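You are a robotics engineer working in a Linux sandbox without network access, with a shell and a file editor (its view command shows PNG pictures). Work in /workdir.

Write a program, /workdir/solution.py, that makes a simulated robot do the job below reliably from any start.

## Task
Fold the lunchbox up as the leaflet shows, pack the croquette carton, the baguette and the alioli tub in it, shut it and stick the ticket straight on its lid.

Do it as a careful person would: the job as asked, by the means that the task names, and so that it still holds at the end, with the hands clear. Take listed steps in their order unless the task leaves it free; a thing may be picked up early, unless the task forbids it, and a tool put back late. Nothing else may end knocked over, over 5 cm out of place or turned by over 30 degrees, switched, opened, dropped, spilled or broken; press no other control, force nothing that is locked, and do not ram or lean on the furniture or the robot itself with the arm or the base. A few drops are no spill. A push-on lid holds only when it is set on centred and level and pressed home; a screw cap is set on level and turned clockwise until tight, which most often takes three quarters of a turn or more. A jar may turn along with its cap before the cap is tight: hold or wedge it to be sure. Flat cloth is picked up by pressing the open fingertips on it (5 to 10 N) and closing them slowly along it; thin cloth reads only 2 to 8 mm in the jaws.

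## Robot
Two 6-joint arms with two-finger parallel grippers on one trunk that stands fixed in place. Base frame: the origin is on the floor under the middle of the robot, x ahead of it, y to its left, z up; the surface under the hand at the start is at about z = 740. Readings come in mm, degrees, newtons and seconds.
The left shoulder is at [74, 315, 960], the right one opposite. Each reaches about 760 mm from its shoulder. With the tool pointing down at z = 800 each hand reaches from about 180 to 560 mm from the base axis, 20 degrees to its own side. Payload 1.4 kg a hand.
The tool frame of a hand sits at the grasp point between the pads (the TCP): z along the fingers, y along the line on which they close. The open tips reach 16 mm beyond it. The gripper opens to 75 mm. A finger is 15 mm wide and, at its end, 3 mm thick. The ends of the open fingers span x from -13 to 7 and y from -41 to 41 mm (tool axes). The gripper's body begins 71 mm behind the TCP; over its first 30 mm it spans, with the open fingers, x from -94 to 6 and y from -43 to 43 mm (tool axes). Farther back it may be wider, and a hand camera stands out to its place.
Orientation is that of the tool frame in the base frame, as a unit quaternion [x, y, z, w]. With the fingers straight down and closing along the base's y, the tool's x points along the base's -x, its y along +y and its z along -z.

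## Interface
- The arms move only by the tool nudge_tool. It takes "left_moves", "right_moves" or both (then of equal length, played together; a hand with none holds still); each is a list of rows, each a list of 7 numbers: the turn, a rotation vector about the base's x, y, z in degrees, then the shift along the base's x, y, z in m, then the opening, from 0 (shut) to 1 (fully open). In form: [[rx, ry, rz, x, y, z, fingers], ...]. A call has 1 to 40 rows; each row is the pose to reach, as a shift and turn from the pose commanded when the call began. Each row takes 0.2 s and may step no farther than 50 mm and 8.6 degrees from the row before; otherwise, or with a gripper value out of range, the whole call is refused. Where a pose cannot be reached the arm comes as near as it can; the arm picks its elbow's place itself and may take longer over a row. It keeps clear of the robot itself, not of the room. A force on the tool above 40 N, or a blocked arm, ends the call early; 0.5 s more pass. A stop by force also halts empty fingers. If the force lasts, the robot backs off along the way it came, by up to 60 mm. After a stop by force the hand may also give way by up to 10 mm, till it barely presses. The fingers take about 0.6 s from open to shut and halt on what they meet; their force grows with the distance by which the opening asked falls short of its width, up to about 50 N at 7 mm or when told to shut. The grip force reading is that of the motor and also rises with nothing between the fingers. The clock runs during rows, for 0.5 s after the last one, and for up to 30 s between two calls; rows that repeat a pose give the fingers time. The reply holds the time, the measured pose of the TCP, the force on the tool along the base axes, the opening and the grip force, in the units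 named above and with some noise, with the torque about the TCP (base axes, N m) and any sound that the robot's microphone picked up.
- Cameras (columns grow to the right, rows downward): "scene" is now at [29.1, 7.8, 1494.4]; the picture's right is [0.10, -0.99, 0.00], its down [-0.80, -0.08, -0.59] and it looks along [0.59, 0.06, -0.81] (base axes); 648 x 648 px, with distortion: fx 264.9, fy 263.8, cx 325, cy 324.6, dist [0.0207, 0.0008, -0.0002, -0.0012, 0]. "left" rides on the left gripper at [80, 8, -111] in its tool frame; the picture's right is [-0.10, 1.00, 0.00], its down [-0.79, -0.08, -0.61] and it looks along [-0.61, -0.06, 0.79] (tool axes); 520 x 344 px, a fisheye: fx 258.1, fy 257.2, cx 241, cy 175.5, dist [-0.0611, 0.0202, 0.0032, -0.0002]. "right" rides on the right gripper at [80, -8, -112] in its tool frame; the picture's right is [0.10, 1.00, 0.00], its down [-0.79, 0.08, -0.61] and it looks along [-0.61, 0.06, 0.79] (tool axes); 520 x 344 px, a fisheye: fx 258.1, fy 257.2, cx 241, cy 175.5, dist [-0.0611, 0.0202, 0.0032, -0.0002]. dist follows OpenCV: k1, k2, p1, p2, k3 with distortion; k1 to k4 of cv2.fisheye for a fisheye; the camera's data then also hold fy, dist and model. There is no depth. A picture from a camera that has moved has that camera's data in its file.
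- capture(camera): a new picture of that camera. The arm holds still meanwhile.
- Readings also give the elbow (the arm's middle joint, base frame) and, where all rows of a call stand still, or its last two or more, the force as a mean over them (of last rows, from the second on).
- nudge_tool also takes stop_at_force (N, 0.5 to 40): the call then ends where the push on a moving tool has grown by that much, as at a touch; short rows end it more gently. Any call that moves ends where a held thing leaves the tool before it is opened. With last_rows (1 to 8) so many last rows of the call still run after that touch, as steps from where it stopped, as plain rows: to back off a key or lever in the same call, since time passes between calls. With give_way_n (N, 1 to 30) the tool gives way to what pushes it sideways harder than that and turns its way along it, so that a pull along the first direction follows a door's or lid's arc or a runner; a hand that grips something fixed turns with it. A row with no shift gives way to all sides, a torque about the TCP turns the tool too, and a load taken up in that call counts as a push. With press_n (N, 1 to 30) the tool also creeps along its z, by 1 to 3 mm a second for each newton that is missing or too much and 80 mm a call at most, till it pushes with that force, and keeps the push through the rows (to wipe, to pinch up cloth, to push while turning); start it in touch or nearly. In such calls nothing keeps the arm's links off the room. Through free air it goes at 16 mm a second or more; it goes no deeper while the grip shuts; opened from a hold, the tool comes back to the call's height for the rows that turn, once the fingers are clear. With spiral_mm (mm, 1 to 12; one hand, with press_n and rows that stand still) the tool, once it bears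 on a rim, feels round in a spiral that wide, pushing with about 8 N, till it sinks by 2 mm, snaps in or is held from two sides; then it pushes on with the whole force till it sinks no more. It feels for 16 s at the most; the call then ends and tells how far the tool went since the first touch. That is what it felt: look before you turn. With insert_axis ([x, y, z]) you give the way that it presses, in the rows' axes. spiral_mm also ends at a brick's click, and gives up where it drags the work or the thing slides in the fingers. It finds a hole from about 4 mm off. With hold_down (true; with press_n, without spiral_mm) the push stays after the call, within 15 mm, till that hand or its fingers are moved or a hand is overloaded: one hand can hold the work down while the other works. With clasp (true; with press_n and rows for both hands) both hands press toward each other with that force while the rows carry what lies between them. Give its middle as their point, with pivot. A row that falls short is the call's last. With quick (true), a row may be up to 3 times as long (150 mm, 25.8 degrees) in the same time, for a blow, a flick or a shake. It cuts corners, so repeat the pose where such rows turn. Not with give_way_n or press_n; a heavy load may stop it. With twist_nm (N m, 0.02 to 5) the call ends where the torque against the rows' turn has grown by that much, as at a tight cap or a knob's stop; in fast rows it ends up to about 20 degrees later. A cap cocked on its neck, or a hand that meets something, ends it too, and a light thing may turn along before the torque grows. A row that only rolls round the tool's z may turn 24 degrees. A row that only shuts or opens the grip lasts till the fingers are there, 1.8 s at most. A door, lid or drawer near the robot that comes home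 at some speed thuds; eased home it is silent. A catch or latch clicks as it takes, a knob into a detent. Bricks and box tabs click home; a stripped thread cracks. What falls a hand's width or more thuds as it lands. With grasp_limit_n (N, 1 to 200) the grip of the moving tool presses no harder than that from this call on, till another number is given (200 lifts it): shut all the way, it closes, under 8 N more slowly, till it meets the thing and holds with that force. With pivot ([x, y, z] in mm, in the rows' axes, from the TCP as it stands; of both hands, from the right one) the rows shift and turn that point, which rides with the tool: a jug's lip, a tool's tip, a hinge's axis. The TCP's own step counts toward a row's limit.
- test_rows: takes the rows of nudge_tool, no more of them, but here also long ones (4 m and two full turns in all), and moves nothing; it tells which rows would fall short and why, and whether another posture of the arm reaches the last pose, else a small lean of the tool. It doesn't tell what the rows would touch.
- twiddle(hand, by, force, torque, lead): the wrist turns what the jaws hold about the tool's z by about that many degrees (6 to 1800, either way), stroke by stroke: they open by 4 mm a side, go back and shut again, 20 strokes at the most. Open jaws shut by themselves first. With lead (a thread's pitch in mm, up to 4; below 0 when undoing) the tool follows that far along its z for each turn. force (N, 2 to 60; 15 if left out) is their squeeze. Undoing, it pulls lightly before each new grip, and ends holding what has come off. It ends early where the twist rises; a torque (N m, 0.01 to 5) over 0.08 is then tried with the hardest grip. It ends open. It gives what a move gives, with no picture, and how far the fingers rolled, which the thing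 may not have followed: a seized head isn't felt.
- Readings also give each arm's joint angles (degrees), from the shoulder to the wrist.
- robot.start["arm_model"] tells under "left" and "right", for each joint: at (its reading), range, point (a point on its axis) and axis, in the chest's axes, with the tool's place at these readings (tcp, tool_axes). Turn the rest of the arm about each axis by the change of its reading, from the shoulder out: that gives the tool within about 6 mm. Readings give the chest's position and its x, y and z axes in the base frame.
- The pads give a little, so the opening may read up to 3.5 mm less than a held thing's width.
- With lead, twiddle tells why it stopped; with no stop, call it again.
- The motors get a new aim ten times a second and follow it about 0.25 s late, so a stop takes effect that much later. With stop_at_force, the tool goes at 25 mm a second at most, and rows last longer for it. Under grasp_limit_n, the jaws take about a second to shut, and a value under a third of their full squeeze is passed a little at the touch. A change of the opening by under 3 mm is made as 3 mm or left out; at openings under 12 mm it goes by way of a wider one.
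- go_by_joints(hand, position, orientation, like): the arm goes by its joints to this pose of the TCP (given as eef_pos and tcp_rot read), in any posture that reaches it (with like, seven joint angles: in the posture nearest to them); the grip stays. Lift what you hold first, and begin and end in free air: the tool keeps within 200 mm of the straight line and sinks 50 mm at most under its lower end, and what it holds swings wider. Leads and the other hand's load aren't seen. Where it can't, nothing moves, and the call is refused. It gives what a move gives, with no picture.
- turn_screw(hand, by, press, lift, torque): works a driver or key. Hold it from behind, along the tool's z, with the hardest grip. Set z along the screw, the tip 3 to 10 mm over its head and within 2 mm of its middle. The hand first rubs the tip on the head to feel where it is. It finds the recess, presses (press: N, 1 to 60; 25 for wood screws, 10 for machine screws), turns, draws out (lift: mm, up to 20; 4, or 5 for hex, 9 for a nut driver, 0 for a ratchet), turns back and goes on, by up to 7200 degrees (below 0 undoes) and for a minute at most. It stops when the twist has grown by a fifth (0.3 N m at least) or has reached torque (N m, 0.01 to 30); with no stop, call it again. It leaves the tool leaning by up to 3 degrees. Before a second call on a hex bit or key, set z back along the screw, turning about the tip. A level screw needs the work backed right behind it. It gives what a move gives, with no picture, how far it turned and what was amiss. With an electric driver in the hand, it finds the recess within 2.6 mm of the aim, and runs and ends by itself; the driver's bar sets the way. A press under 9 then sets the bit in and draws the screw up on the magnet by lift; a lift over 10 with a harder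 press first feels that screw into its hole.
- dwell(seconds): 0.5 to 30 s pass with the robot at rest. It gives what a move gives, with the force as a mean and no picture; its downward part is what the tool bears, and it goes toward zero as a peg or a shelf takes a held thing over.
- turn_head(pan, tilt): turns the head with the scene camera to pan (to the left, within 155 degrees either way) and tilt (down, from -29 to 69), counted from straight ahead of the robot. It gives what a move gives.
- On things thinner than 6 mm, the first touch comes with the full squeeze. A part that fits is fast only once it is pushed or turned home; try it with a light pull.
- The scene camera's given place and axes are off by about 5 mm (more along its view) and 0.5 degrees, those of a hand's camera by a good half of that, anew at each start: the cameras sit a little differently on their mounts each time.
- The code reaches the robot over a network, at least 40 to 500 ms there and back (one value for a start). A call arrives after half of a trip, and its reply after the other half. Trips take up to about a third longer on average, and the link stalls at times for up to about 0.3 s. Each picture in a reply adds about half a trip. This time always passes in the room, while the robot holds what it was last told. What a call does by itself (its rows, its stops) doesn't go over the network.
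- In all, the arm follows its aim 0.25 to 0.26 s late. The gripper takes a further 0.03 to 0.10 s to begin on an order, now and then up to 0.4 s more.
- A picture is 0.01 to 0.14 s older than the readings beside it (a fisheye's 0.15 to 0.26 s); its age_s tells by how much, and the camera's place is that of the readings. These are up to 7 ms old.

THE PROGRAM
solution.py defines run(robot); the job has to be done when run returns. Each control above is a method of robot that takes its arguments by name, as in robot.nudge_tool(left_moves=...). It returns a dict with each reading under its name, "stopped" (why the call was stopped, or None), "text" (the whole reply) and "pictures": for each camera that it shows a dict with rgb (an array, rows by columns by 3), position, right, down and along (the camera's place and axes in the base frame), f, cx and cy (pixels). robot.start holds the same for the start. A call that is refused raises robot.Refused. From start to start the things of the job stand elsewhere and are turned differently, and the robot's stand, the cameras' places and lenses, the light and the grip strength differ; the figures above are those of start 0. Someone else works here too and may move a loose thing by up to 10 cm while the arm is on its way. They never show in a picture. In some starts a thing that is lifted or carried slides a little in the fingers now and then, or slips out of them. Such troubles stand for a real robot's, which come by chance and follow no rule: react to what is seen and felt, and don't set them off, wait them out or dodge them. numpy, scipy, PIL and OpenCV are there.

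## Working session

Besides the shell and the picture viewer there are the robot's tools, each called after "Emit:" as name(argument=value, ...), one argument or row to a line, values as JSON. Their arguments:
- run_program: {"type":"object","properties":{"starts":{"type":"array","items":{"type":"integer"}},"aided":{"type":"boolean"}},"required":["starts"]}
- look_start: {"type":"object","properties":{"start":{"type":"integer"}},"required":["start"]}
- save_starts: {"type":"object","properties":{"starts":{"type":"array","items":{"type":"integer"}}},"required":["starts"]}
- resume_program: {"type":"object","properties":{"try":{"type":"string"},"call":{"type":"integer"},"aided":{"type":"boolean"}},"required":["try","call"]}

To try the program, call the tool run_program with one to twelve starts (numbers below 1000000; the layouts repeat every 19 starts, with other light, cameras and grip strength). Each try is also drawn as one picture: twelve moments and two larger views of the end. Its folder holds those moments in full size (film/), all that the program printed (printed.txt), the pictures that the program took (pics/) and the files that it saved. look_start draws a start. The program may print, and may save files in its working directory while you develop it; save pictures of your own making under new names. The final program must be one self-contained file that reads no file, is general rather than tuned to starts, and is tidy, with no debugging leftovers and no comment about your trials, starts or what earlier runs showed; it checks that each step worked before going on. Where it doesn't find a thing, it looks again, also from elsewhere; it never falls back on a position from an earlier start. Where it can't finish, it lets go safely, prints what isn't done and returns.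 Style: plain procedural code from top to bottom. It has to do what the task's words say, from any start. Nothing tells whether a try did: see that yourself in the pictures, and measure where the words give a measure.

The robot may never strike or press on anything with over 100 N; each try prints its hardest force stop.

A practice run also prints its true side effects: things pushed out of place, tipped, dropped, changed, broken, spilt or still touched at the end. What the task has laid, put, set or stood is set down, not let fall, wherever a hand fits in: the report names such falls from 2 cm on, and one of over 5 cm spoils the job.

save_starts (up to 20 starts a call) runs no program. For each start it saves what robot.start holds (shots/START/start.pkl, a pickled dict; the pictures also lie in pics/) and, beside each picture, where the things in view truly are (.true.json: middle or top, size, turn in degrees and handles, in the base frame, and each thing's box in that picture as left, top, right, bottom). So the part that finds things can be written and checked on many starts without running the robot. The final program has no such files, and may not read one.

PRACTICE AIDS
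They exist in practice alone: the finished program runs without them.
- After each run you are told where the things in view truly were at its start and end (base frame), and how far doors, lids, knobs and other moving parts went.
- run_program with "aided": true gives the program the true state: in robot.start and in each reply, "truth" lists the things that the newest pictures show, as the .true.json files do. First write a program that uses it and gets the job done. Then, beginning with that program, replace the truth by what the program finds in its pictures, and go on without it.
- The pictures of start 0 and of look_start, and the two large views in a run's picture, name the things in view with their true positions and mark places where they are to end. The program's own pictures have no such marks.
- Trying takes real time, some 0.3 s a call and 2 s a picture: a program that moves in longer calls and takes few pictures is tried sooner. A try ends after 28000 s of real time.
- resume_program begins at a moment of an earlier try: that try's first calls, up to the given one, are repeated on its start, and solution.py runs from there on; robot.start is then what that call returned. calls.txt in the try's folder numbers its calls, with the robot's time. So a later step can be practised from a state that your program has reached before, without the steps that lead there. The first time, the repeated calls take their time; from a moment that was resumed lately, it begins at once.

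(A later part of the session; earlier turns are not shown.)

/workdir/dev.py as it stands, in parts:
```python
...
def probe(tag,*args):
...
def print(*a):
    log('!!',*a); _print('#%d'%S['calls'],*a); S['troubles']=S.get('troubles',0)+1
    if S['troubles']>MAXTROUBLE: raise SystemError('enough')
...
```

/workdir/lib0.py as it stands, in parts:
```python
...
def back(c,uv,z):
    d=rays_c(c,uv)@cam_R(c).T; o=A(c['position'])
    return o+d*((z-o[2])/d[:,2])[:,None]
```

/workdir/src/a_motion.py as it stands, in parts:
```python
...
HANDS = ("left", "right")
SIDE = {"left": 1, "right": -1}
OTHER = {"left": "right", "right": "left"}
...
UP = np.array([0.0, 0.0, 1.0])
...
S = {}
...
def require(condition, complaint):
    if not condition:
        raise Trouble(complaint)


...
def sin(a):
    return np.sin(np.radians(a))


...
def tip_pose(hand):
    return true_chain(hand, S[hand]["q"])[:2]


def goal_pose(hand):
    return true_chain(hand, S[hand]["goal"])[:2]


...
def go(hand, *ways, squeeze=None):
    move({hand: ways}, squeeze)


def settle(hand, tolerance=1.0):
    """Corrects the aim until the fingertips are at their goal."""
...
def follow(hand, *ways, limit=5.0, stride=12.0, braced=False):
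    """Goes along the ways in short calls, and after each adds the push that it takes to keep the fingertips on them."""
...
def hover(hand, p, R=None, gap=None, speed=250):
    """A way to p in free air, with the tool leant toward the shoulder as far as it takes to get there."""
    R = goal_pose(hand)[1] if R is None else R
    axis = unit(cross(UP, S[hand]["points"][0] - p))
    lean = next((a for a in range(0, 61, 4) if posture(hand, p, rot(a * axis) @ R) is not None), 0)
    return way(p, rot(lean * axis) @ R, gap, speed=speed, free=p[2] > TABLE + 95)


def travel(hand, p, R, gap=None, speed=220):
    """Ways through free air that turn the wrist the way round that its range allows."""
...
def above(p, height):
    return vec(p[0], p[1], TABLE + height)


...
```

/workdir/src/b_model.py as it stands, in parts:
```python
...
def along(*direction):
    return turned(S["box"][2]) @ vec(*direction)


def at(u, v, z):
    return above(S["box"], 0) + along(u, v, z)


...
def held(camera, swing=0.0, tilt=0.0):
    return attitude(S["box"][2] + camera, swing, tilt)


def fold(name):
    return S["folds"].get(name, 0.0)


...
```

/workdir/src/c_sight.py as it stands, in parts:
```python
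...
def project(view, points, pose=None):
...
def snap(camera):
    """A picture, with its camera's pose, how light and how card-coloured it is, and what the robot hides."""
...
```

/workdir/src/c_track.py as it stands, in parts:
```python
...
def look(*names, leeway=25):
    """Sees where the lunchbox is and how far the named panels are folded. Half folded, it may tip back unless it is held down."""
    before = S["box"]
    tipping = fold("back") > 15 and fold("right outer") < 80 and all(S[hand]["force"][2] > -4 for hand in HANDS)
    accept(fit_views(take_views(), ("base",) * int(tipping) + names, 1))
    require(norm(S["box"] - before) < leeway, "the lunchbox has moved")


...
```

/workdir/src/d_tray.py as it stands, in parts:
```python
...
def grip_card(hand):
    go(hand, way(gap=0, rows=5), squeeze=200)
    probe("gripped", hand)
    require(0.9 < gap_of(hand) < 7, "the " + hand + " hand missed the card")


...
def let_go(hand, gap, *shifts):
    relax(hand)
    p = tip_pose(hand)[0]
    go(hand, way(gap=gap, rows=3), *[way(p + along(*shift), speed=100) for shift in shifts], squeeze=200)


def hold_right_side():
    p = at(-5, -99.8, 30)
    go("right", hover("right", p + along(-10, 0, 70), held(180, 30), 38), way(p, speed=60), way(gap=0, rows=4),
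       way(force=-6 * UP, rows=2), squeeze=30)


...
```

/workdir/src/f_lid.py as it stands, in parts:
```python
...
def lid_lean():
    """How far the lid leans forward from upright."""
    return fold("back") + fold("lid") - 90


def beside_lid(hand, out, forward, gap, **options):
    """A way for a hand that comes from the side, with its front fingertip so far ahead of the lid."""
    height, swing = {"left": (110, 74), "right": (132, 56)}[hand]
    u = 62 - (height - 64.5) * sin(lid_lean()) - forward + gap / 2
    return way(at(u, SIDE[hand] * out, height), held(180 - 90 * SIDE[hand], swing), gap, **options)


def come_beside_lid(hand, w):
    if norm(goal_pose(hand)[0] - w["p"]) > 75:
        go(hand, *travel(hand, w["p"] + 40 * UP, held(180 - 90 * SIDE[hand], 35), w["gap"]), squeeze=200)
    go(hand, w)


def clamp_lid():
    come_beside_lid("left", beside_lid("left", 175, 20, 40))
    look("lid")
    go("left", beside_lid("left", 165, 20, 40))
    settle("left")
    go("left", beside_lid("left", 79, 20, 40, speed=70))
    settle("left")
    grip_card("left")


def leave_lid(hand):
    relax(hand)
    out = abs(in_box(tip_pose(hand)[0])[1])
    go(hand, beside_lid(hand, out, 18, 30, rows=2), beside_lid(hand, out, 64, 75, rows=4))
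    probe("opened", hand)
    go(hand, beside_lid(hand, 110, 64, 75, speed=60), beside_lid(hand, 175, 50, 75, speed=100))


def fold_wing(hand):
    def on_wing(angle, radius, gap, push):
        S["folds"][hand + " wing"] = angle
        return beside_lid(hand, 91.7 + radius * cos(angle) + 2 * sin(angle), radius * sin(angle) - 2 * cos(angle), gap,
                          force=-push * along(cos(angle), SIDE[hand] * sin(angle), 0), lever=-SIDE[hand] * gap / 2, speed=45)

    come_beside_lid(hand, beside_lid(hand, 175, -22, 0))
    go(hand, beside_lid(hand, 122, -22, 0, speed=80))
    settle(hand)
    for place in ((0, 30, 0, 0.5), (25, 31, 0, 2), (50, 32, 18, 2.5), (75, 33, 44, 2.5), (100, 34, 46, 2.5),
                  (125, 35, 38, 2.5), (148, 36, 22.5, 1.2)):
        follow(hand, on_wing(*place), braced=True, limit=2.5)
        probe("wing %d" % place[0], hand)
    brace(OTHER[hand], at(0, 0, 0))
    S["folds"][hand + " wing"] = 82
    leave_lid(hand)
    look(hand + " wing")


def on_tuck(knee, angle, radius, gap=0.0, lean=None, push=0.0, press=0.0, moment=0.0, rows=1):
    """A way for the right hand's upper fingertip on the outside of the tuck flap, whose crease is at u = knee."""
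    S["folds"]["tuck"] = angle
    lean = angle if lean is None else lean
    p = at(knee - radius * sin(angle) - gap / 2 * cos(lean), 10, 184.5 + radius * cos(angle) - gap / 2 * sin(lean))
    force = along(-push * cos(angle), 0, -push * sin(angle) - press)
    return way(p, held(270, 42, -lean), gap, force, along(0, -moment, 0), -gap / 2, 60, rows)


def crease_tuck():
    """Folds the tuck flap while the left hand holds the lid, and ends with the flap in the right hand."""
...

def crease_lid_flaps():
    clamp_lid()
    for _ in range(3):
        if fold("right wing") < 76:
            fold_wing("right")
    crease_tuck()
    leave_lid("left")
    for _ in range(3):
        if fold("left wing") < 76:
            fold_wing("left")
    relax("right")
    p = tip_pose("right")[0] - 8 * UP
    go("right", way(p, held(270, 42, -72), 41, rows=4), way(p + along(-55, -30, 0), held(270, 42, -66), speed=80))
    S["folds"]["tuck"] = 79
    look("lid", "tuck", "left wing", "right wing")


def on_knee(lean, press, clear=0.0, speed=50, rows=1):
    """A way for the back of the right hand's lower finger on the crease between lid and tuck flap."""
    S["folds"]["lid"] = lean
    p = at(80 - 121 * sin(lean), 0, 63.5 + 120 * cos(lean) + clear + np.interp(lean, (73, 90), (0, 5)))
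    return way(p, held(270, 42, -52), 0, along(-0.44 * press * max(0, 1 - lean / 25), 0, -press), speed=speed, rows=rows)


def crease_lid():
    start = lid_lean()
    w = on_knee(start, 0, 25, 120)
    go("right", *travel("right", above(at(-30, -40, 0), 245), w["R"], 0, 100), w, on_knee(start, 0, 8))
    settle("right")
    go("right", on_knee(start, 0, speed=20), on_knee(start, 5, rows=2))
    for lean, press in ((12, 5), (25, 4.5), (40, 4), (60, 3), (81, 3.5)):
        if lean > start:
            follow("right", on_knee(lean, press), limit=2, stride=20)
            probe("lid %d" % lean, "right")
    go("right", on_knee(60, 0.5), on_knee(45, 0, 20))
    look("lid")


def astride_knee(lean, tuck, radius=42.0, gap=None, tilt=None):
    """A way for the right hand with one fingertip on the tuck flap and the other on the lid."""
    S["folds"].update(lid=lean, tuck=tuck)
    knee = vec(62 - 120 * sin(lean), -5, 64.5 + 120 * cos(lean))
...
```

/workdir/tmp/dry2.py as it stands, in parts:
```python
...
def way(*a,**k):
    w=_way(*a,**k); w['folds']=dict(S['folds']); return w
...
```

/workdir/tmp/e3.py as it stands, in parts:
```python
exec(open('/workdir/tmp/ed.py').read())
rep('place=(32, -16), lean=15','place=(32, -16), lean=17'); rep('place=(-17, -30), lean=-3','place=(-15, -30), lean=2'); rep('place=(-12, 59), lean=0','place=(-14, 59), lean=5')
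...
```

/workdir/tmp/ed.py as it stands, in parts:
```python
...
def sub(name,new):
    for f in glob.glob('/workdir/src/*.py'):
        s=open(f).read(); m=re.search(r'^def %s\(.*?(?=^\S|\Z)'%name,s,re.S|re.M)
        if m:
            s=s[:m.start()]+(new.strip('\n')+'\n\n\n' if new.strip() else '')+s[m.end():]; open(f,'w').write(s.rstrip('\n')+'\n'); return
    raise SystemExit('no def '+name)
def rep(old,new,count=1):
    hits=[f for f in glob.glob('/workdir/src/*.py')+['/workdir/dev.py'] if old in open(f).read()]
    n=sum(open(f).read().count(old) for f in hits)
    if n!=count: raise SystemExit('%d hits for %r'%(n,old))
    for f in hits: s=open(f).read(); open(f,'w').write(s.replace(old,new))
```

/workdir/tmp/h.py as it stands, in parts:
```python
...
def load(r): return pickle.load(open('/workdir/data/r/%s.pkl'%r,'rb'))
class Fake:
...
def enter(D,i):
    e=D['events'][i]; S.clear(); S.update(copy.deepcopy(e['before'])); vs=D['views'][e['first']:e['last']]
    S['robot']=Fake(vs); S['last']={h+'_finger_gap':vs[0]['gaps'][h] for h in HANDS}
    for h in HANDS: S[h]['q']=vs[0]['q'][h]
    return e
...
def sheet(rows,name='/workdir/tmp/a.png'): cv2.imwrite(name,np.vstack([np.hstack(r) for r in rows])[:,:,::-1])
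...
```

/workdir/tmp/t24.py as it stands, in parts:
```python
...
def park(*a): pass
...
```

```bash
cd /workdir && cat > tmp/t30.py <<'E'
exec(open('/workdir/tmp/h.py').read())
rows=[]
def view_of(raw):
    S['robot']=Fake([raw]); S['last']={h+'_finger_gap':raw['gaps'][h] for h in HANDS}
    for h in HANDS: S[h]['q']=raw['q'][h]
    return snap(raw['camera'])
for r,i,name in (('100_119',67,'alioli tub'),('094_23',60,'alioli tub'),('100_114',49,'baguette')):
    D=load(r); e=enter(D,i)
    vs=D['views'][e['first']:e['last']]
    c=above(e['truth']['things'][name],24); row=[]
    for raw in [vs[0]]+[v for v in vs if v['camera']!='scene'][:5]:
        v=view_of(raw); p=project(v,c[None])[0]; w=60 if raw['camera']=='scene' else 150
        if name=='baguette': w=int(w*1.7)
        row.append(cv2.resize(cv2.getRectSubPix(v['rgb'],(w,w),tuple(map(float,np.clip(p,0,600)))),(220,220),interpolation=cv2.INTER_CUBIC))
    while len(row)<6: row.append(0*row[0])
    rows.append(row)
sheet(rows)
E
python3 tmp/t30.py; python3 tmp/lg.py "094_start23" 16 30 'stopped|gripped|lifted|look' | cut -c1-160
```

```text
## 094_start23
gripped #636 l [277,527,31]e[-1,1,-2] r0F[2,0,0] g 53.8 7.2 | [-2,1,0] RI87 RT92
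lifted #637 l [259,520,82]e[-4,-1,-6] r1F[6,3,-1] g 53.8 | [-2,1,0]
gripped #667 l [107,263,31]e[0,1,1] r0F[2,0,0] g 54.0 7.3 | [-2,1,0] LI86 LT94 RI. RT.
lifted #668 l [104,263,85]e[2,0,-1] r0F[-1,0,-2] g 54.0 | [-2,1,0]
look e58 #674 [402,-4,0] q0.86 | ERR [2,-1,0] RI87 RT93
>> #675 stopped in row 7 (left hand): the held thing left the tool; the commanded pose is now the measured one
!! pack the alioli tub: something slipped out of the fingers
!! pack the alioli tub: the alioli tub was not found
!! pack the alioli tub: the alioli tub was not found
!! pack the alioli tub: the alioli tub was not found
!! Not done: pack the alioli tub, fold the lid's flaps, crease the lid, shut the lid, stick the ticket on, press the lid home
```

View /workdir/tmp/a.png

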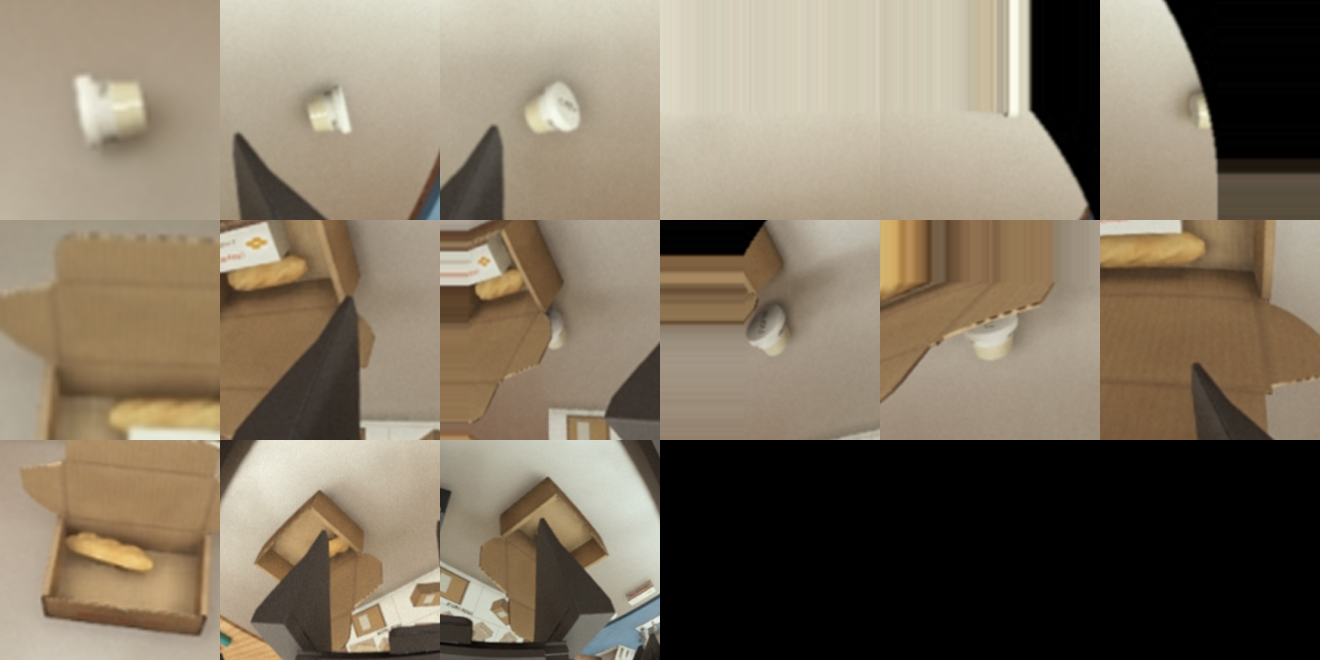

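```bash
cd /workdir && grep -n "^def " src/d_tray.py | tr '\n' ' ' | cut -c1-2500; echo; sed -n '/^def crease_front_wall/,/^def fold_front_ear/p' src/d_tray.py | head -70; sed -n '/^def latch(/,$p' src/d_tray.py
```

```text
10:def clear_height(): 15:def land(hand, p, R, height=110, approach=12 * UP): 21:def anchor(hand, u, v, swing, tilt, press): 31:def hold_base(hand, out=58): 41:def stand_by(hand, swing=10): 49:def grip_card(hand): 55:def slide_spot(hand): 64:def slide_box(x, leeway=1.0): 102:def find_edge(hand, w): 112:def get_under_edge(hand, w): 119:def fingertip(hand, u, out, height, push=0.0, press=0.0, gap=75, lean=6, swing=0, finger=1, **options): 126:def fold_back_ear(hand): 152:def on_back_ear(hand, angle, press=0.0, moment=0.0, **options): 159:def grip_back_ear(hand, lag): 168:def spring(angle): 173:def raise_back_wall(hand, top, press=3.0): 180:def leave_back_ear(hand): 184:def lower_back_wall(hand): 191:def crease_back_wall(): 205:def pinch_front_wall(): 247:def crease_front_wall(): 264:def fold_front_ear(hand): 292:def on_side(hand, outer, curl, length, push=0.0, press=0.0, u=0, below=0.0, speed=45, **options): 299:def crease_side(hand): 322:def hold_walls(): 361:def astride_side(hand, outer, curl, length, push, press, gap, lean=0, **options): 372:def roll_side(hand): 385:def latched(hand): 389:def latch_side(hand): 429:def let_go(hand, gap, *shifts): 435:def hold_right_side(): 441:def close_side(hand): 454:def close_right_side(): 459:def close_left_side(): 

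def crease_front_wall():
    """Raises the front wall pinch by pinch, until the closing fingers can fold it right over."""
    for _ in range(8):
        slide_box(400, 1.6)
        if fold("front") > 30:
            hold_base("right", 80)
        else:
            stand_by("right")
        pinch_front_wall()
        rest = fold("front")
        look(*["front"] * int(rest > 30))
        if rest < 30:
            S["folds"]["front"] = rest
        if fold("front") > 60:
            return


def fold_front_ear(hand):
```

```bash
cd /workdir && sed -n '1,53p;205,245p;361,470p' src/d_tray.py; grep -h "limit at" runs/09[4-9]*/log.txt runs/100*/log.txt | grep -o "at [0-9]* N" | sort -k2 -n | uniq -c | tail -12
```

```text
# ---------------------------------------------------------------- folding the tray
# A crease springs back by almost half, so ears are folded right over, and walls are held until the sides lock them.

WALL_SPRING = 0.006
LATCHED_FOLDS = {"outer": 90, "top": 93, "inner": 87, "front ear": 90, "back ear": 90}


def clear_height():
    """How high the fingertips pass over the lunchbox, which may tip back once its front wall is up."""
    return 170 if fold("front") > 30 else 120


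def land(hand, p, R, height=110, approach=12 * UP):
    go(hand, hover(hand, p + height * UP, R, 75), way(p + approach, R, speed=120))
    settle(hand)
    go(hand, way(p, speed=15))


def anchor(hand, u, v, swing, tilt, press):
    """Holds the lunchbox down with the fingertips."""
    R, place = held(180, swing, tilt), (u, v, 3.7 + 4 * sin(swing))
    go(hand, hover(hand, at(u, v, clear_height()), R, 10), squeeze=200)
    look()
    go(hand, way(at(*place) + 12 * UP, R, speed=120), way(at(*place), speed=20), way(force=-press * UP, rows=3))
    S["folds"].pop("base", None)
    probe("anchored", hand)


def hold_base(hand, out=58):
    if S["anchor"] != hand:
        if S["anchor"]:
            stand_by(hand)
        if S["anchor"] or in_box(goal_pose(OTHER[hand])[0])[1] * SIDE[hand] > -75:
            stand_by(OTHER[hand])
        anchor(hand, 20, SIDE[hand] * out, 10, -SIDE[hand] * 15, 14)
        S["anchor"] = hand


def stand_by(hand, swing=10):
    if S["anchor"] == hand:
        S["anchor"] = None
    if goal_pose(hand)[0][2] < TABLE + 100:
        lift(hand, clear_height())
    go(hand, hover(hand, at(-30, SIDE[hand] * 180, 165), held(180, swing)))


def grip_card(hand):
    go(hand, way(gap=0, rows=5), squeeze=200)
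    probe("gripped", hand)
    require(0.9 < gap_of(hand) < 7, "the " + hand + " hand missed the card")

def pinch_front_wall():
    """One left fingertip stands by the crease, the other presses on the wall's edge, and the hand tips over the first."""
    def standing(tilt, width, gap=None, **options):
        turn = swing * max(0, tilt - 10) / (top - 10)
        R = held(90, turn, -tilt)
        return way(foot - width / 2 * R[:, 1] + 4 * sin(turn) * UP, R, gap, -19 * UP, lever=width / 2, **options)

    rest = fold("front")
    inset, flat = 7 + 63 * (1 - cos(rest)), rest < 5
    foot = at(inset - 61.5, 84, 3)
    start, top, swing = (-1.5, 24, 0) if flat else (0.5, 38, 10 if rest < 15 else 24)
    w = standing(start, 75, rows=4)
    land("left", w["p"], w["R"], min(110, goal_pose("left")[0][2] - TABLE), along(7 - inset, 0, 12 + 63 * sin(rest)))
    go("left", w)
    go("left", standing(start, 70 if rest < 30 else 60, 0, rows=6), squeeze=12 if flat else 8)
    probe("pinched", "left")
    require(gap_of("left") > (50 if rest < 30 else 8), "the fingers missed the front wall's edge")
    width, (p, R) = gap_of("left") + 2, tip_pose("left")
    foot[:2] += 0.7 * (p + width / 2 * R[:, 1] - foot)[:2]
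    tilts = [tilt for tilt in (-0.5, 0.5, 1.5, 3, 5, 7.5, *np.arange(11, top, 4.5), top) if flat or tilt >= 5]
    for low, high, squeeze in ((-5, 13, 12 if flat else 8), (13, 25, 8), (25, 90, 6)):
        ways = [standing(tilt, min(gap_of("left") + 2, width - inset * (1 - cos(tilt + rest + 8) / cos(rest + 8))))
                for tilt in tilts if low < tilt <= high]
        if ways:
            go("left", *ways, squeeze=squeeze)
            probe("tipped", "left")
    if rest > 30 or rest > 15 and gap_of("left") < 48:
        go("left", standing(top, 12, rows=5), squeeze=12)
        for squeeze in (18, 26, 34):
            if squeeze == 18 or gap_of("left") > 10:
                go("left", standing(top + 3, 12, rows=4), squeeze=squeeze)
        probe("over", "left")
        go("left", standing(30, 40, 40, speed=60), standing(8, 65, 65, speed=60), squeeze=200)
        S["folds"]["front"] = 70
    elif gap_of("left") > (48 if rest > 15 else 54):
        S["folds"]["front"] = 8 if flat else 20 if rest < 15 else 36
    relax("left")
    p = tip_pose("left")[0]
    go("left", way(p + 3 * UP, gap=75, rows=3), way(p + along(-3, 0, 27), held(90, 5, 10), speed=80),
       way(above(p, 45 + 45 * sin(fold("front")))), squeeze=200)

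def astride_side(hand, outer, curl, length, push, press, gap, lean=0, **options):
    swing = np.interp(curl, (140, 165), (42, 48))
    return on_side(hand, outer, curl, length, push, press, 20, gap=gap, lean=lean, swing=swing, finger=-1, **options)


# The stages of rolling a side: outer fold, curl, the fingertip's place on the inner wall, push, press, gap and lean.
ROLL = [(55, 20, 28, 1, 0, 0, 18), (72, 28, 30, 1.5, 0, 0, 14), (88, 40, 32, 2, 1, 20, 8), (90, 65, 33, 1, 2, 45, 3),
        (90, 90, 34, 0, 3, 60, 0), (90, 115, 35, 0, 4, 54, 0), (90, 140, 36, 0, 4, 38, 0), (90, 150, 44, 0, 3, 36, 0),
        (90, 158, 52, 0, 3, 32, 0)]


def roll_side(hand):
    """Stands the outer wall up and rolls the inner wall over the ears."""
    look(hand + " outer", hand + " top", hand + " inner")
    outer, curl = fold(hand + " outer"), curl_of(hand)
    w = astride_side(hand, outer, curl, 26, 0, 0, 0, 18)
    p = w["p"] + along(0, SIDE[hand] * 42, 0)
    go(hand, hover(hand, p + 70 * UP, w["R"], 0), way(p, w["R"], speed=100))
    settle(hand)
    for outer, least, *rest in ROLL:
        follow(hand, astride_side(hand, outer, max(curl, least), *rest))
        probe("roll %d" % least, hand)


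def latched(hand):
    return fold(hand + " outer") > 74 and curl_of(hand) > 145


def latch_side(hand):
    """Squeezes the rolled side flat, presses it down with the palm until its tabs click home, and tells whether it holds."""
    def pressing(press, gap):
        return way(gap=gap, force=-press * UP, torque=cross(w["R"] @ (PALM - TIP), -press * UP) / 1000, rows=4)

    w, clicks = dict(astride_side(hand, 90, 180, 48, 0, 1, 10, rows=3), gap=0), S["clicks"]
    go(hand, *[astride_side(hand, 90, curl, 50, 0, 2, gap, rows=2) for curl, gap in ((164, 26), (170, 20), (175, 15), (180, 10))],
       squeeze=200)
    for _ in range(4):
        go(hand, w, way(force=-UP, rows=2))
        probe("squeezed", hand)
        if gap_of(hand) < 11:
            break
        go(hand, pressing(3, gap_of(hand) + 4))
    flat = 5 < gap_of(hand) < 14
    if flat:
        go(hand, dict(pressing(4, 0), p=w["p"] - 4 * UP), pressing(14, 0), squeeze=8)
    probe("pressed", hand)
    for press in (16, 20, 24):
        if flat and (press == 16 or S["clicks"] == clicks):
            go(hand, pressing(press, 0), pressing(press, 13))
            probe("eased", hand)
            go(hand, dict(pressing(12, 13), rows=1), pressing(12, 0), pressing(press, 0), squeeze=22)
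            probe("pressed", hand)
    relax(hand)
    go(hand, way(gap=30, rows=3), way(w["p"] + along(-25, 0, 75)), squeeze=200)
    clicked = S["clicks"] >= clicks + 2
    look(hand + " outer", *[hand + " inner"] * int(not clicked))
    if clicked or not latched(hand):
        return latched(hand)
    p = at(-12, SIDE[hand] * 97.5, 68)
    go(hand, way(p + 20 * UP, held(180, 22), 0), way(p + 5 * UP))
    settle(hand)
    go(hand, way(p, speed=15), way(force=-12 * UP, rows=2), way(force=-28 * UP, rows=4))
    probe("tip press", hand)
    go(hand, way(rows=3), way(p + along(-15, 0, 40), held(180, 25)))
    look(hand + " outer")
    return latched(hand)


def let_go(hand, gap, *shifts):
    relax(hand)
    p = tip_pose(hand)[0]
    go(hand, way(gap=gap, rows=3), *[way(p + along(*shift), speed=100) for shift in shifts], squeeze=200)


def hold_right_side():
    p = at(-5, -99.8, 30)
    go("right", hover("right", p + along(-10, 0, 70), held(180, 30), 38), way(p, speed=60), way(gap=0, rows=4),
       way(force=-6 * UP, rows=2), squeeze=30)


def close_side(hand):
    """Rolls and latches a side, up to three times while the other hand keeps its hold."""
    for _ in range(3):
        roll_side(hand)
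        if latch_side(hand):
            final = {hand + " " + name: angle for name, angle in LATCHED_FOLDS.items()}
            S["folds"].update(final, base=0, front=89, back=89)
            S["locked"] += [*final, "base", "front", "back"]
            return
        print("the " + hand + " side sprang open")
        stand_by(hand, 30)


def close_right_side():
    hold_walls()
    close_side("right")


def close_left_side():
    hold_right_side()
    if goal_pose("left")[0][2] < TABLE + 60:
        let_go("left", 30, (-15, 0, 40), (-25, 0, 100))
    stand_by("left", 30)
    close_side("left")
    let_go("right", 38, (-10, 0, 80))
    move({hand: [hover(hand, at(-60, SIDE[hand] * 200, 200), held(180, 20))] for hand in HANDS})
    look()
     10 at 40 N
      1 at 42 N
      1 at 51 N
      1 at 52 N
      1 at 56 N
      1 at 61 N
```

```bash
cd /workdir && cat > tmp/t31.py <<'E'
import glob,pickle
for r in sorted(glob.glob('runs/09[48]_*')+glob.glob('runs/100_*')):
    try: D=pickle.load(open(r+'/data.pkl','rb'))
    except Exception as ex: continue
    o=[]
    for e in D['events']:
        if e['step'] in(19,20,21) and e['kind'] in('look','survey') and 'lid' in e['truth']['folds'] and (e['kind']=='survey' or 'lid' in e['args']):
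            a=e['after']['folds']; t=e['truth']['folds']; o.append('%d:%.0f/%.0f'%(e['step'],a['lid']+a['back']-90,t['lid']+t.get('back',89)-90))
    print(r[5:],*o)
E
python3 tmp/t31.py; cat src/g_ticket.py | sed -n '30,84p'
```

```text
094_start20 19:89/92 20:90/92
094_start21 19:88/92 20:88/92
094_start22 19:88/92 20:88/92
094_start23
094_start24 19:90/92 20:88/92
094_start25 19:88/92 20:88/92
094_start26 19:88/92 20:89/92
094_start27 19:89/92 20:90/92
098_start100
098_start101 19:46/44 19:86/92 20:88/92
098_start102 19:45/43 19:86/92 20:89/92
098_start103 19:45/43 19:86/92 20:90/92
098_start104 19:50/48 19:82/83 19:84/83 19:90/92 20:90/92
098_start105
098_start106 19:48/46 19:86/92 20:89/92
098_start107 19:46/45 19:88/92 20:90/92
098_start108 19:46/45 19:87/92 20:88/92
098_start109 19:46/43 19:88/92 20:88/92
098_start110 19:49/46 19:87/92 20:88/92
098_start111 19:46/44 19:86/92 20:88/92
100_start112 19:88/92 20:90/92
100_start113 19:85/92 19:90/90 20:88/92
100_start114
100_start115 19:86/92 20:87/92
100_start116 19:88/92 20:90/92
100_start117 19:87/92 20:89/92
100_start118 19:85/92 19:90/92 20:90/92
100_start119
100_start120 19:85/92 19:90/92 20:90/92
100_start121 19:88/92 20:90/92
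100_start122 19:85/92 20:90/92
100_start123


def dab(u, press):
    p = at(u, -20, 66.5)
    go("left", way(p + 22 * UP, held(90, 30), 18, speed=80), way(p + 5 * UP, speed=50), way(p, speed=20),
       way(force=-press * UP, rows=3), way(force=-press * UP, rows=3))
    probe("dab", "left")


def end_dab():
    go("left", way(rows=2), way(goal_pose("left")[0] + 20 * UP, speed=40))


def ticket_in_hand():
    """How far the ticket that droops from the right hand lies to the side of the fingertips, and how far it is turned."""
    view, p, level = snap("scene"), tip_pose("right")[0], rot(along(0, -34, 0))
    if find_thing(view, "ticket", S["things"]["ticket"], 20, 15)[0] > 1:
        S["right"]["load"] = None
        raise Trouble("the ticket did not come off the feeder")
    view["pose"] = (p + level @ (view["pose"][0] - p), level @ view["pose"][1])
    score, place = find_thing(view, "ticket", vec(*(p + along(20, 0, 0))[:2], S["box"][2]), 16, 25, p[2] - TABLE - 75)
    aside, turn = (above(place, 0) - p) @ turned(place[2])[:, 1], place[2] - S["box"][2] - DROOP_TURN
    return (aside, turn if abs(turn) > 3.5 else 0) if score > 0.7 else (0, 0)


def stick_ticket():
    if not S["right"]["load"]:
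        take_ticket()
    go("left", *travel("left", at(5, 120, 190), held(100, 50), 75), squeeze=200)
    go("right", way(at(-15, -20, 160), held(90, -22, 57), speed=120))
    look()
    aside, turn = ticket_in_hand()
    v = -20 - aside
    for height, u in ((130, -18), (112, -18), (100, -18), (90, -20), (80, -22), (73, -23)):
        go("right", way(at(u, v, height), held(90 - turn, -22, 57), speed=30))
        settle("right")
        probe("lower", "right")
    go("left", way(at(22, 10, 130), held(90, 30), 22))
    dab(22, 5)
    S["right"]["load"] = None
    go("right", way(goal_pose("right")[0] + along(2, 0, 6), gap=15, rows=3), way(at(-32, v, 79), speed=25),
       way(at(-50, v - 10, 79), speed=25))
    probe("back", "right")
    go("right", way(at(-45, -170, 150), held(130, -10, 30)))
    for u in (2, -18, -24):
        end_dab()
        dab(u, 6)
    end_dab()
    go("left", way(at(0, 30, 130)))
    watch_lid()


def is_stuck():
    score, place = find_thing(snap("scene"), "ticket", S["box"], 60, 30, -10)
    return score > 1 and abs(place[2] - S["box"][2]) < 10
```

```bash
cd /workdir && cat tmp/ed.py && cat > tmp/e1.py <<'E'
exec(open('/workdir/tmp/ed.py').read())
rep('''    go("left", beside_lid("left", 79, 20, 40, speed=70))
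    settle("left")''','''    go("left", beside_lid("left", 79, 20, 40, speed=70))
    S["folds"]["lid"] = 90 - fold("back")
    go("left", beside_lid("left", 79, 20, 40))
    settle("left")''')
rep('(148, 36, 22.5, 1.2)','(155, 36, 18.5, 1.2)')
rep('''S["folds"][hand + " wing"] = 82''','''S["folds"][hand + " wing"] = 85''')
rep('''    clamp_lid()
    for _ in range(3):
        if fold("right wing") < 76:
            fold_wing("right")
    crease_tuck()
    leave_lid("left")
    for _ in range(3):
        if fold("left wing") < 76:
            fold_wing("left")
''','''    clamp_lid()
    crease_wing("right")
    crease_tuck()
    leave_lid("left")
    crease_wing("left")
''')
rep('''def on_tuck(''','''def crease_wing(hand):
    for _ in range(3):
        fold_wing(hand)
        if fold(hand + " wing") > 78:
            return


def on_tuck(''')
sub('crease_lid','''def crease_lid():
    """Swings the lid down and lets it spring back. If a wing caught on a wall before, the flaps are first folded anew."""
    if S["attempt"] and lid_lean() < 22:
        crease_lid_flaps()
    start = lid_lean()
    w = on_knee(start, 0, 25, 120)
    go("right", *travel("right", above(at(-30, -40, 0), 245), w["R"], 0, 100), w, on_knee(start, 0, 8))
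    settle("right")
    go("right", on_knee(start, 0, speed=20), on_knee(start, 5, rows=2))
    for lean, press in ((12, 5), (25, 4.5), (40, 4), (49, 3.5), (64, 3), (81, 3.5)):
        if lean > start:
            follow("right", on_knee(lean, press), limit=2, stride=20)
            probe("lid %d" % lean, "right")
            require((tip_pose("right")[0] - goal_pose("right")[0])[2] < 22, "the lid is caught")
    go("right", on_knee(60, 0.5), on_knee(45, 0, 20))
    look("lid")
''')
E
cp -r src data/src_100 && python3 tmp/e1.py && python3 mk.py --first 18 --run 100_start123 --last 19; cat mk.py | cut -c1-200 | head -50; cat tmp/drop.py | cut -c1-200
```

```text
import re,glob
def sub(name,new):
    for f in glob.glob('/workdir/src/*.py'):
        s=open(f).read(); m=re.search(r'^def %s\(.*?(?=^\S|\Z)'%name,s,re.S|re.M)
        if m:
            s=s[:m.start()]+(new.strip('\n')+'\n\n\n' if new.strip() else '')+s[m.end():]; open(f,'w').write(s.rstrip('\n')+'\n'); return
    raise SystemExit('no def '+name)
def rep(old,new,count=1):
    hits=[f for f in glob.glob('/workdir/src/*.py')+['/workdir/dev.py'] if old in open(f).read()]
    n=sum(open(f).read().count(old) for f in hits)
    if n!=count: raise SystemExit('%d hits for %r'%(n,old))
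    for f in hits: s=open(f).read(); open(f,'w').write(s.replace(old,new))
resume 100_start123 call 766
import sys,glob,base64,pickle,argparse,re
p=argparse.ArgumentParser(); p.add_argument('--first',type=int,default=0); p.add_argument('--last',type=int,default=99); p.add_argument('--run'); p.add_argument('--cheat',default=''); p.add_argument('
p.add_argument('--extra'); p.add_argument('--cached',action='store_true'); a=p.parse_args(); state=''; cals={}
if a.cached:
    import os,numpy as np
    if os.path.exists('data/calcache.pkl'): cals=pickle.load(open('data/calcache.pkl','rb'))
    for f in glob.glob('runs/*/ckpt_3.pkl'):
        c=pickle.load(open(f,'rb'))
        if 'left' not in c or 'calibrated' not in c['left']: continue
        k=c.get('key') or str(np.array(c['left']['at']).round(1).tolist())+str(round(next(v for v in pickle.load(open(f.replace('ckpt_3','data'),'rb'))['views'] if v['camera']=='left')['pic']['f'],1))
        cals[k]=[c[h]['calibration'].round(3).tolist() for h in ('left','right')]
    pickle.dump(cals,open('data/calcache.pkl','wb'))
s=''.join(open(f).read() for f in sorted(glob.glob('src/*.py')))
if a.final: s=''.join(l for l in s.splitlines(True) if not l.lstrip().startswith('probe('))
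else:
    if a.first:
        b=open('runs/%s/ckpt_%d.pkl'%(a.run,a.first),'rb').read(); state=base64.b64encode(b).decode(); print('resume',a.run,'call',pickle.loads(b)['calls'])
    s+=f'\nCALS={cals}\nFIRST,LAST,MAXTROUBLE,CHEAT,STATE={a.first},{a.last},{a.trouble},{a.cheat.split(",")},"{state}"\n'+open('dev.py').read()
s+=open(a.extra).read() if a.extra else ''
compile(s,'s','exec'); open('solution.py','w').write(s)

# fault injection for recovery tests: open the fingers at a chosen point of the way into the box
DROPS=dict(__DROPS__)
_carry=carry
def carry(p,R):
    n=S['left']['load']
    if n in DROPS and abs(in_box(p)[1])<90:
        v=DROPS.pop(n); p0=goal_pose('left')[0]; k=min(1,(in_box(p0)[1]-v)/(in_box(p0)[1]-in_box(p)[1]))
        _carry(p0+(p-p0)*k,R); go('left',way(gap=75,rows=3),squeeze=200); probe('drop!','left'); raise Trouble('dropped for test')
    _carry(p,R)
```

Emit:
resume_program(
  try="100_start123",
  call=766,
  aided=true,
)

```text
start 123: the program ran to its end; ended at 1232 s after 224 calls; force stops 1, the hardest at 40 N; side effects: none; picture: runs/101_start123/film.png
truly, at the start (base frame, mm): lunchbox middle [322.0, -8.0, 741.0], turned -73.0 degrees; croquette carton middle [490.0, 334.0, 756.0], turned -24.0 degrees; lunchbox inside top [326.0, -7.0, 743.0], turned -73.0 degrees; baguette middle [498.0, 515.0, 755.0], turned 124.0 degrees; alioli tub middle [621.0, 377.0, 762.0], turned -119.0 degrees; ticket middle [533.0, -311.0, 815.0], turned -74.0 degrees; lunchbox front wall middle [234.0, -35.0, 741.0], turned to 0.0 degrees (shut 90.0, open 0.0); lunchbox right front ear middle [272.0, -157.0, 741.0], turned to -0.0 degrees (shut 90.0, open 0.0); lunchbox right outer wall middle [362.0, -138.0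, 741.0], turned to 0.0 degrees (shut 90.0, open 0.0); lunchbox left front ear middle [197.0, 87.0, 741.0], turned to -0.0 degrees (shut 90.0, open 0.0); lunchbox back wall middle [411.0, 19.0, 741.0], turned to -0.0 degrees (shut 90.0, open 0.0); lunchbox right wall top middle [372.0, -171.0, 741.0], turned to 0.0 degrees (shut 90.0, open 0.0); lunchbox left outer wall middle [283.0, 121.0, 741.0], turned to 0.0 degrees (shut 90.0, open 0.0); lunchbox right back ear middle [447.0, -103.0, 741.0], turned to 0.0 degrees (shut 90.0, open 0.0); lunchbox right inner wall middle [382.0, -204.0, 741.0], turned to 0.0 degrees (shut 90.0, open 0.0); lunchbox left wall top middle [273.0, 154.0, 741.0], turned to 0.0 degrees (shut 90.0, open 0.0)
truly, at the end (base frame, mm): lunchbox middle [380.0, -98.0, 742.0], turned -108.0 degrees; croquette carton middle [359.0, -121.0, 759.0], turned -108.0 degrees; lunchbox inside top [384.0, -99.0, 743.0], turned -108.0 degrees; baguette middle [409.0, -124.0, 758.0], turned 74.0 degrees; alioli tub middle [389.0, -39.0, 765.0], turned 129.0 degrees; ticket middle [533.0, -311.0, 815.0], turned -74.0 degrees; lunchbox right lid wing middle [378.0, -198.0, 861.0], turned to 80.6 degrees (shut 90.0, open 0.0); lunchbox right wall top middle [350.0, -194.0, 805.0], turned to 89.1 degrees (shut 90.0, open 0.0); lunchbox right outer wall middle [348.0, -197.0, 773.0], turned to 89.6 degrees (shut 90.0, open 0.0); lunchbox right inner wall middle [351.0, -190.0, 774.0], turned to 90.2 degrees (shut 90.0, open 0.0); lunchbox tuck flap middle [393.0, -102.0, 926.0], turned to 73.1 degrees (shut 90.0, open 0.0); lunchbox lid middle [429.0, -114.0, 864.0], turned to 9.1 degrees (shut 90.0, open 0.0); lunchbox front wall middle [321.0, -79.0,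 773.0], turned to 89.5 degrees (shut 90.0, open 0.0); label feeder middle [574.0, -298.0, 777.0], turned -74.0 degrees; lunchbox back wall middle [438.0, -117.0, 773.0], turned to 90.4 degrees (shut 90.0, open 0.0)
truly, parts that move: lunchbox front wall turns from 90 (shut) to 0 (open) degrees: 0 at the start, 0 to 124.1 on the way, 89.5 at the end; lunchbox right front ear turns from 90 (shut) to 0 (open) degrees: -0 at the start, -0 to 172 on the way, 89.5 at the end; lunchbox right outer wall turns from 90 (shut) to 0 (open) degrees: 0 at the start, 0 to 90.4 on the way, 89.6 at the end; lunchbox left front ear turns from 90 (shut) to 0 (open) degrees: -0 at the start, -0 to 172 on the way, 89.5 at the end; lunchbox back wall turns from 90 (shut) to 0 (open) degrees: -0 at the start, -0 to 91.2 on the way, 90.4 at the end; lunchbox right wall top turns from 90 (shut) to 0 (open) degrees: 0 at the start, 0 to 98.6 on the way, 89.1 at the end; lunchbox left outer wall turns from 90 (shut) to 0 (open) degrees: 0 at the start, 0 to 90.4 on the way, 89.6 at the end; lunchbox right back ear turns from 90 (shut) to 0 (open) degrees: 0 at the start, 0 to 172 on the way, 89.5 at the end
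#779 crease the lid: the lid is caught
#810 crease the lid: the left hand missed the card
#839 crease the lid: the left hand missed the card
#868 crease the lid: the left hand missed the card
#896 crease the lid: the left hand missed the card
#925 crease the lid: the left hand missed the card
#956 crease the lid: the left hand missed the card
#983 crease the lid: the left hand missed the card
#983 Not done: crease the lid, shut the lid, stick the ticket on, press the lid home
```

```bash
cd /workdir; python3 tmp/lg.py '101_start123' - 24 '^(?!.*in box)' | cut -c1-200
```

```text
## 101_start123
===== 18 crease the lid #766
lid 12 #774 r [52,3,176]e[-2,3,-5] r1F[2,-1,6] g 0.0 | [1,0,0] LW78 lid9 RW81 tuck78
lid 25 #776 r [28,1,169]e[-1,1,-4] r1F[3,2,4] g 0.0 | [1,0,0] lid21 tuck74
lid 40 #778 r [13,-1,168]e[11,-1,13] r3F[3,-1,6] g 0.0 | [-10,-3,-3] LI85 LT94
lid 49 #779 r [0,6,168]e[11,6,26] r5F[3,-1,9] g 0.0 | [-23,2,2]
!! crease the lid: the lid is caught
guess #792 0.08565765 0.952449567723343 | [-1,0,0] lid10
survey e0 #792 [381,5,4] moved [-25,6,2] q0.95 | ERR [1,0,0] right top+4 right inner-3 lid+5 lid14 RI87 RT93
look e1 #798 [381,6,4] q0.92 | ERR [0,1,0] lid+4 right top+4
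gripped #810 l [62,79,109]e[0,0,-1] r0F[0,1,0] g 0.0 | [6,-14,-5] lid8 RI. RT.
!! crease the lid: the left hand missed the card
guess #823 0.10646191 0.9598853868194842 |
survey e2 #823 [384,-11,1] moved [3,-16,-3] q0.96 | ERR [0,0,0] right top+4 right inner-3 lid+4 lid13 RI87 RT93
look e3 #829 [384,-10,1] moved [0,1,0] q0.93 | ERR [1,1,0] lid+4 right top+4
gripped #839 l [61,78,110]e[-1,-1,0] r0F[0,1,0] g 0.0 | [6,-15,-5] lid9 RI. RT.
!! crease the lid: the left hand missed the card
guess #852 0.11029722 0.9529243937232525 | [-1,0,0]
survey e4 #852 [386,-28,-2] moved [2,-18,-3] q0.95 | ERR [1,0,0] right wing+4 right top+4 tuck-4 right inner-3 lid+4 lid13 RI87 RT93 RW84 tuck70
look e5 #858 [385,-26,-2] moved [0,1,0] q0.93 | ERR [0,1,0] lid+3 tuck-4 right top+4
gripped #868 l [60,78,109]e[-2,0,-1] r0F[0,0,0] g 0.0 | [6,-15,-4] lid9 RW81 tuck73 RI. RT.
!! crease the lid: the left hand missed the card
guess #881 0.10983085 0.9544159544159544 |
survey e6 #881 [385,-44,-4] moved [0,-17,-2] q0.95 | ERR [0,0,0] right top+4 tuck-7 right inner-3 lid+4 lid13 RI87 RT93 tuck66
look e7 #887 [385,-43,-4] moved [0,1,0] q0.92 | ERR [0,1,0] lid+3 tuck-7 right top+4
```

```bash
cd /workdir && cat > tmp/e2.py <<'E'
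exec(open('/workdir/tmp/ed.py').read())
sub('clamp_lid','''def clamp_lid():
    """Holds the lid upright in the left hand, across its left wing."""
    come_beside_lid("left", beside_lid("left", 175, 20, 40))
    look("lid")
    wing = 54 * sin(fold("left wing"))
    go("left", beside_lid("left", 165, 20 + wing, 40 + wing))
    settle("left")
    go("left", beside_lid("left", 79, 20 + wing, 40 + wing, speed=70))
    S["folds"].update({"lid": 90 - fold("back"), "left wing": 0})
    go("left", beside_lid("left", 79, 20, 40))
    settle("left")
    grip_card("left")
''')
sub('hold_right_side','''def hold_side(hand, u, height, swing):
    p = at(u, SIDE[hand] * 99.8, height)
    go(hand, hover(hand, p + along(-10, 0, 70), held(180, swing), 38), way(p, speed=60), way(gap=0, rows=4),
       way(force=-6 * UP, rows=2), squeeze=30)
''')
rep('    hold_right_side()\n','    hold_side("right", -5, 30, 30)\n')
rep('''def crease_lid_flaps():
    clamp_lid()
''','''def refold_wings():
    """Folds each wing farther while the other hand holds the tray; a folded wing leaves no room to clamp the lid."""
    for hand in HANDS:
        go(OTHER[hand], *travel(OTHER[hand], at(-55, -SIDE[hand] * 180, 150), held(180, 40), 38), squeeze=200)
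        hold_side(OTHER[hand], -35, 42, 40)
        probe("holding", OTHER[hand])
        crease_wing(hand)
        let_go(OTHER[hand], 38, (-15, 0, 50), (-20, -SIDE[hand] * 100, 90))


def crease_lid_flaps():
    if fold("left wing") > 40:
        refold_wings()
        return
    clamp_lid()
''')
rep('''    if S["attempt"] and lid_lean() < 22:
        crease_lid_flaps()
''','''    if S["attempt"] and lid_lean() < 22:
        refold_wings()
        park("left")
''')
rep("If a wing caught on a wall before, the flaps are first folded anew.","If it was caught before, the wings are first folded farther.")
E
python3 tmp/e2.py && cp runs/100_start123/ckpt_18.pkl /tmp/ck18.pkl; sed -n '/^def run/,$p' dev.py | cut -c1-200; grep -n "def perform" -A22 dev.py | cut -c1-200; cat tmp/dry2.py | cut -c1-220
```

```text
def run(robot):
    try: _run(robot)
    except SystemError as e: _print('END',e,S['step'])
    except Exception: log(traceback.format_exc()); _print(traceback.format_exc()[-400:])
    finally:
        open('log.txt','w').write('\n'.join(LOG)+'\n'); pickle.dump(D,open('data.pkl','wb'))
105:def perform(*step):
106-    i=[s[0] for s in STEPS].index(step[0])
107-    if i<FIRST: return True
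108-    S['step']=i; S['troubles']=0; pickle.dump(state(),open('ckpt_%d.pkl'%i,'wb'))
109-    if i>LAST: raise SystemError('last step')
110-    log('=====',i,step[0],'#%d'%S['calls'],'t%.0f'%S['last']['time']); return _perform(*step)
111-_run=run
112-def run(robot):
113-    try: _run(robot)
114-    except SystemError as e: _print('END',e,S['step'])
115-    except Exception: log(traceback.format_exc()); _print(traceback.format_exc()[-400:])
116-    finally:
117-        open('log.txt','w').write('\n'.join(LOG)+'\n'); pickle.dump(D,open('data.pkl','wb'))
# python3 tmp/dry2.py LAYOUTS CAL [limit] : offline reach / clearance check
import pickle,types,glob,sys
from scipy.spatial import cKDTree
L2={'__name__':'x'}; exec(open('tmp/lay2.py').read(),L2)
for f in sorted(glob.glob('src/*.py')): exec(compile(open(f).read(),f,'exec'))
A=np.array; np.set_printoptions(precision=1,suppress=True,linewidth=200)
src=open('tmp/v1/dry.py').read(); exec(src[src.index('def hand_points'):src.index('REPORT={}')])
import functools; hand_points=functools.lru_cache(None)(hand_points)
REPORT={}; QR={}; PANELCHECK='-p' in sys.argv
def note(key,d,*info):
    if d<REPORT.get(key,(1e9,))[0]: REPORT[key]=(d,info)
def check_row(st,folds,moving):
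    C={}
    for h,(q,gap,aim) in st.items():
        p,R=true_chain(h,q)[:2]; P,L=hand_points(round(gap),h); W=P@R.T+p; tip=in_box(p).round(); C[h]=(W,L,tip)
        if h not in moving: continue
        lo,hi=QR.get(h,(q,q)); QR[h]=(np.minimum(lo,q),np.maximum(hi,q))
        pc,Rc=chain(h,aim)[:2]; Wc=(P+TIP)@Rc.T+pc
        d=np.hypot(np.maximum(Wc[:,0]-160,0),np.maximum(np.maximum(780-Wc[:,2],Wc[:,2]-865),0)); i=d.argmin(); note((h,'PLATE'),d[i]-12,L[i],tip)
        m=L!='tip'; i=np.where(m)[0][W[m,2].argmin()]; note((h,'table'),W[i,2]-740+5,L[i],tip)
        for n in S['things']:
            if n not in S['packed'] and n!='ticket': 
                m2=(L!='tip')&(L!='finger') if n==S.get('target') else L!=''
                note((h,n),distance_to(n,W[m2]),tip)
        if PANELCHECK:
            for (n,Pn),(R,t) in zip(PANELS.items(),panel_frames(S['box'],folds)):
                d=slab_dist((W[m]-t)@R,A(Pn[3])); i=d.argmin(); note((h,n),d[i],L[m][i],tip)
    if norm(C['left'][2]-C['right'][2])<400:
        d,i=cKDTree(C['left'][0]).query(C['right'][0]); j=d.argmin(); note(('both','HANDS'),d[j],C['right'][1][j],C['left'][1][i[j]],C['left'][2],C['right'][2])
        note(('both','LIMIT'),arm_gap(st['left'][2],st['right'][2])-10,C['left'][2],C['right'][2])
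_way=way
def way(*a,**k):
    w=_way(*a,**k); w['folds']=dict(S['folds']); return w
def move(ways,squeeze=None):
    rows={}; S['braced']={}
    for h,ws in ways.items():
        rows[h]=[]; prev=dict(S['shown'])
        for w in ws:
            st=trace(h,[w]); aims=compensate(h,st)
            if w['p'] is not None: note((h,'MISS'),9-norm(true_chain(h,st[-1][0])[0]-w['p']),in_box(w['p']).round())
            for k,s in enumerate(st): rows[h].append((s[0],s[1],aims[k][0],{n:prev.get(n,0)+(v-prev.get(n,0))*(k+1)/len(st) for n,v in w['folds'].items()}))
            S[h].update(goal=st[-1][0],q=st[-1][0],gap=st[-1][1],force=st[-1][2],aim=aims[-1][0]); prev=w['folds']
    n=max(len(r) for r in rows.values()); S['t']+=0.2*n+0.9
    for i in range(n):
        f=max(rows.values(),key=len)[i][3]
        check_row({h:(rows[h][min(i,len(rows[h])-1)][:3] if h in rows else (S[h]['q'],S[h]['gap'],S[h]['aim'])) for h in HANDS},f,rows)
    S['shown']=f
def settle(*a,**k): S['t']+=1.5
def relax(h): S[h]['force']=np.zeros(6)
def probe(tag,*a):
    if tag=='dragged':
        p=S['things'][S['target']]; g,R=goal_pose('left'); NOTES.append('drag %s %s'%(S['target'][:3],p.round().astype(int))); p[:2]=(g+10*unit(R[:,2]*[1,1,0]))[:2]
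    if tag=='down' and goal_pose('left')[0][1]>200: NOTES.append('%s sw%d>%s'%(S['left']['load'][:3],S['left']['swing'],goal_pose('left')[0][:2].round().astype(int)))
def look(*a,**k): pass
def spot(hand,name): S['target']=name
def ticket_in_hand(): return 0,0
def aim_anew(h): pass
def take(r): pass
def find_things(*a): park(*HANDS)
def gap_of(h):
    import inspect; f=inspect.currentframe().f_back.f_code.co_name
    return dict(grip_card=2,hold_walls=2,pinch_front_wall=68,crease_front_wall=50,latch_side=8,holds=45,set_down=45,crease_tuck=2).get(f,S[h]['gap'])
CALS={(int(f.split('start')[1].split('/')[0]),h):c[h]['calibration'] for f in glob.glob('runs/0[89]*/ckpt_3.pkl')+glob.glob('runs/1*/ckpt_3.pkl') for c in [pickle.load(open(f,'rb'))] for h in HANDS}
def dry(n,cal,lim,only=None,jig=None):
    global NOTES
    S.clear(); setup(types.SimpleNamespace(start=pickle.load(open(f'shots/{cal%19}/start.pkl','rb')),dwell=lambda **k:None))
    for h in HANDS: S[h]['calibration']=CALS[cal,h]
    T=L2['things'](n); S.update(box=vec(*T['lunchbox']['centre'][:2],T['lunchbox']['yaw']+90),shown={},t=0,attempt=0)
    for k in SIZES: t=T['label feeder' if k=='feeder' else k]; S['things'][k]=vec(*t['centre'][:2],t['yaw']+90*(k in('ticket','feeder')))
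    if jig: jig()
    park(*HANDS); REPORT.clear()
    for i,(task,step,args,done) in list(enumerate(STEPS))[3:]:
        NOTES=[]
        if only and i not in only:
            if i==13: S['folds']={k:90 for k in PANELS if k not in('base','lid','tuck') and 'wing' not in k}; S['box']=vec(398+S['station'][0],0,0); S['shown']=dict(S['folds'])
            if i==19: S['folds']={k:90 for k in PANELS if k!='base'}
            continue
        try: step(*args)
        except Trouble as e: NOTES.append('TROUBLE %s'%e)
        if i in(14,15,16): S['packed'].append(args[0]); S['left']['load']=None
        if i==6: S['folds']['back']=35
        if i==7: S['folds']['front']=71
        out=NOTES+['%s %s %.0f %s'%(k[0][0],k[1],d,' '.join(map(str,info))) for k,(d,info) in REPORT.items() if d<lim]
        if out: print(f'L{n} s{i} t{S["t"]:.0f}',' | '.join(out))
        REPORT.clear(); QR.clear()
if __name__=='__main__':
    for n in eval(sys.argv[1]): dry(n,int(sys.argv[2]),float(sys.argv[3]),eval(sys.argv[4]) if len(sys.argv)>4 and sys.argv[4]!='-p' else None)
```

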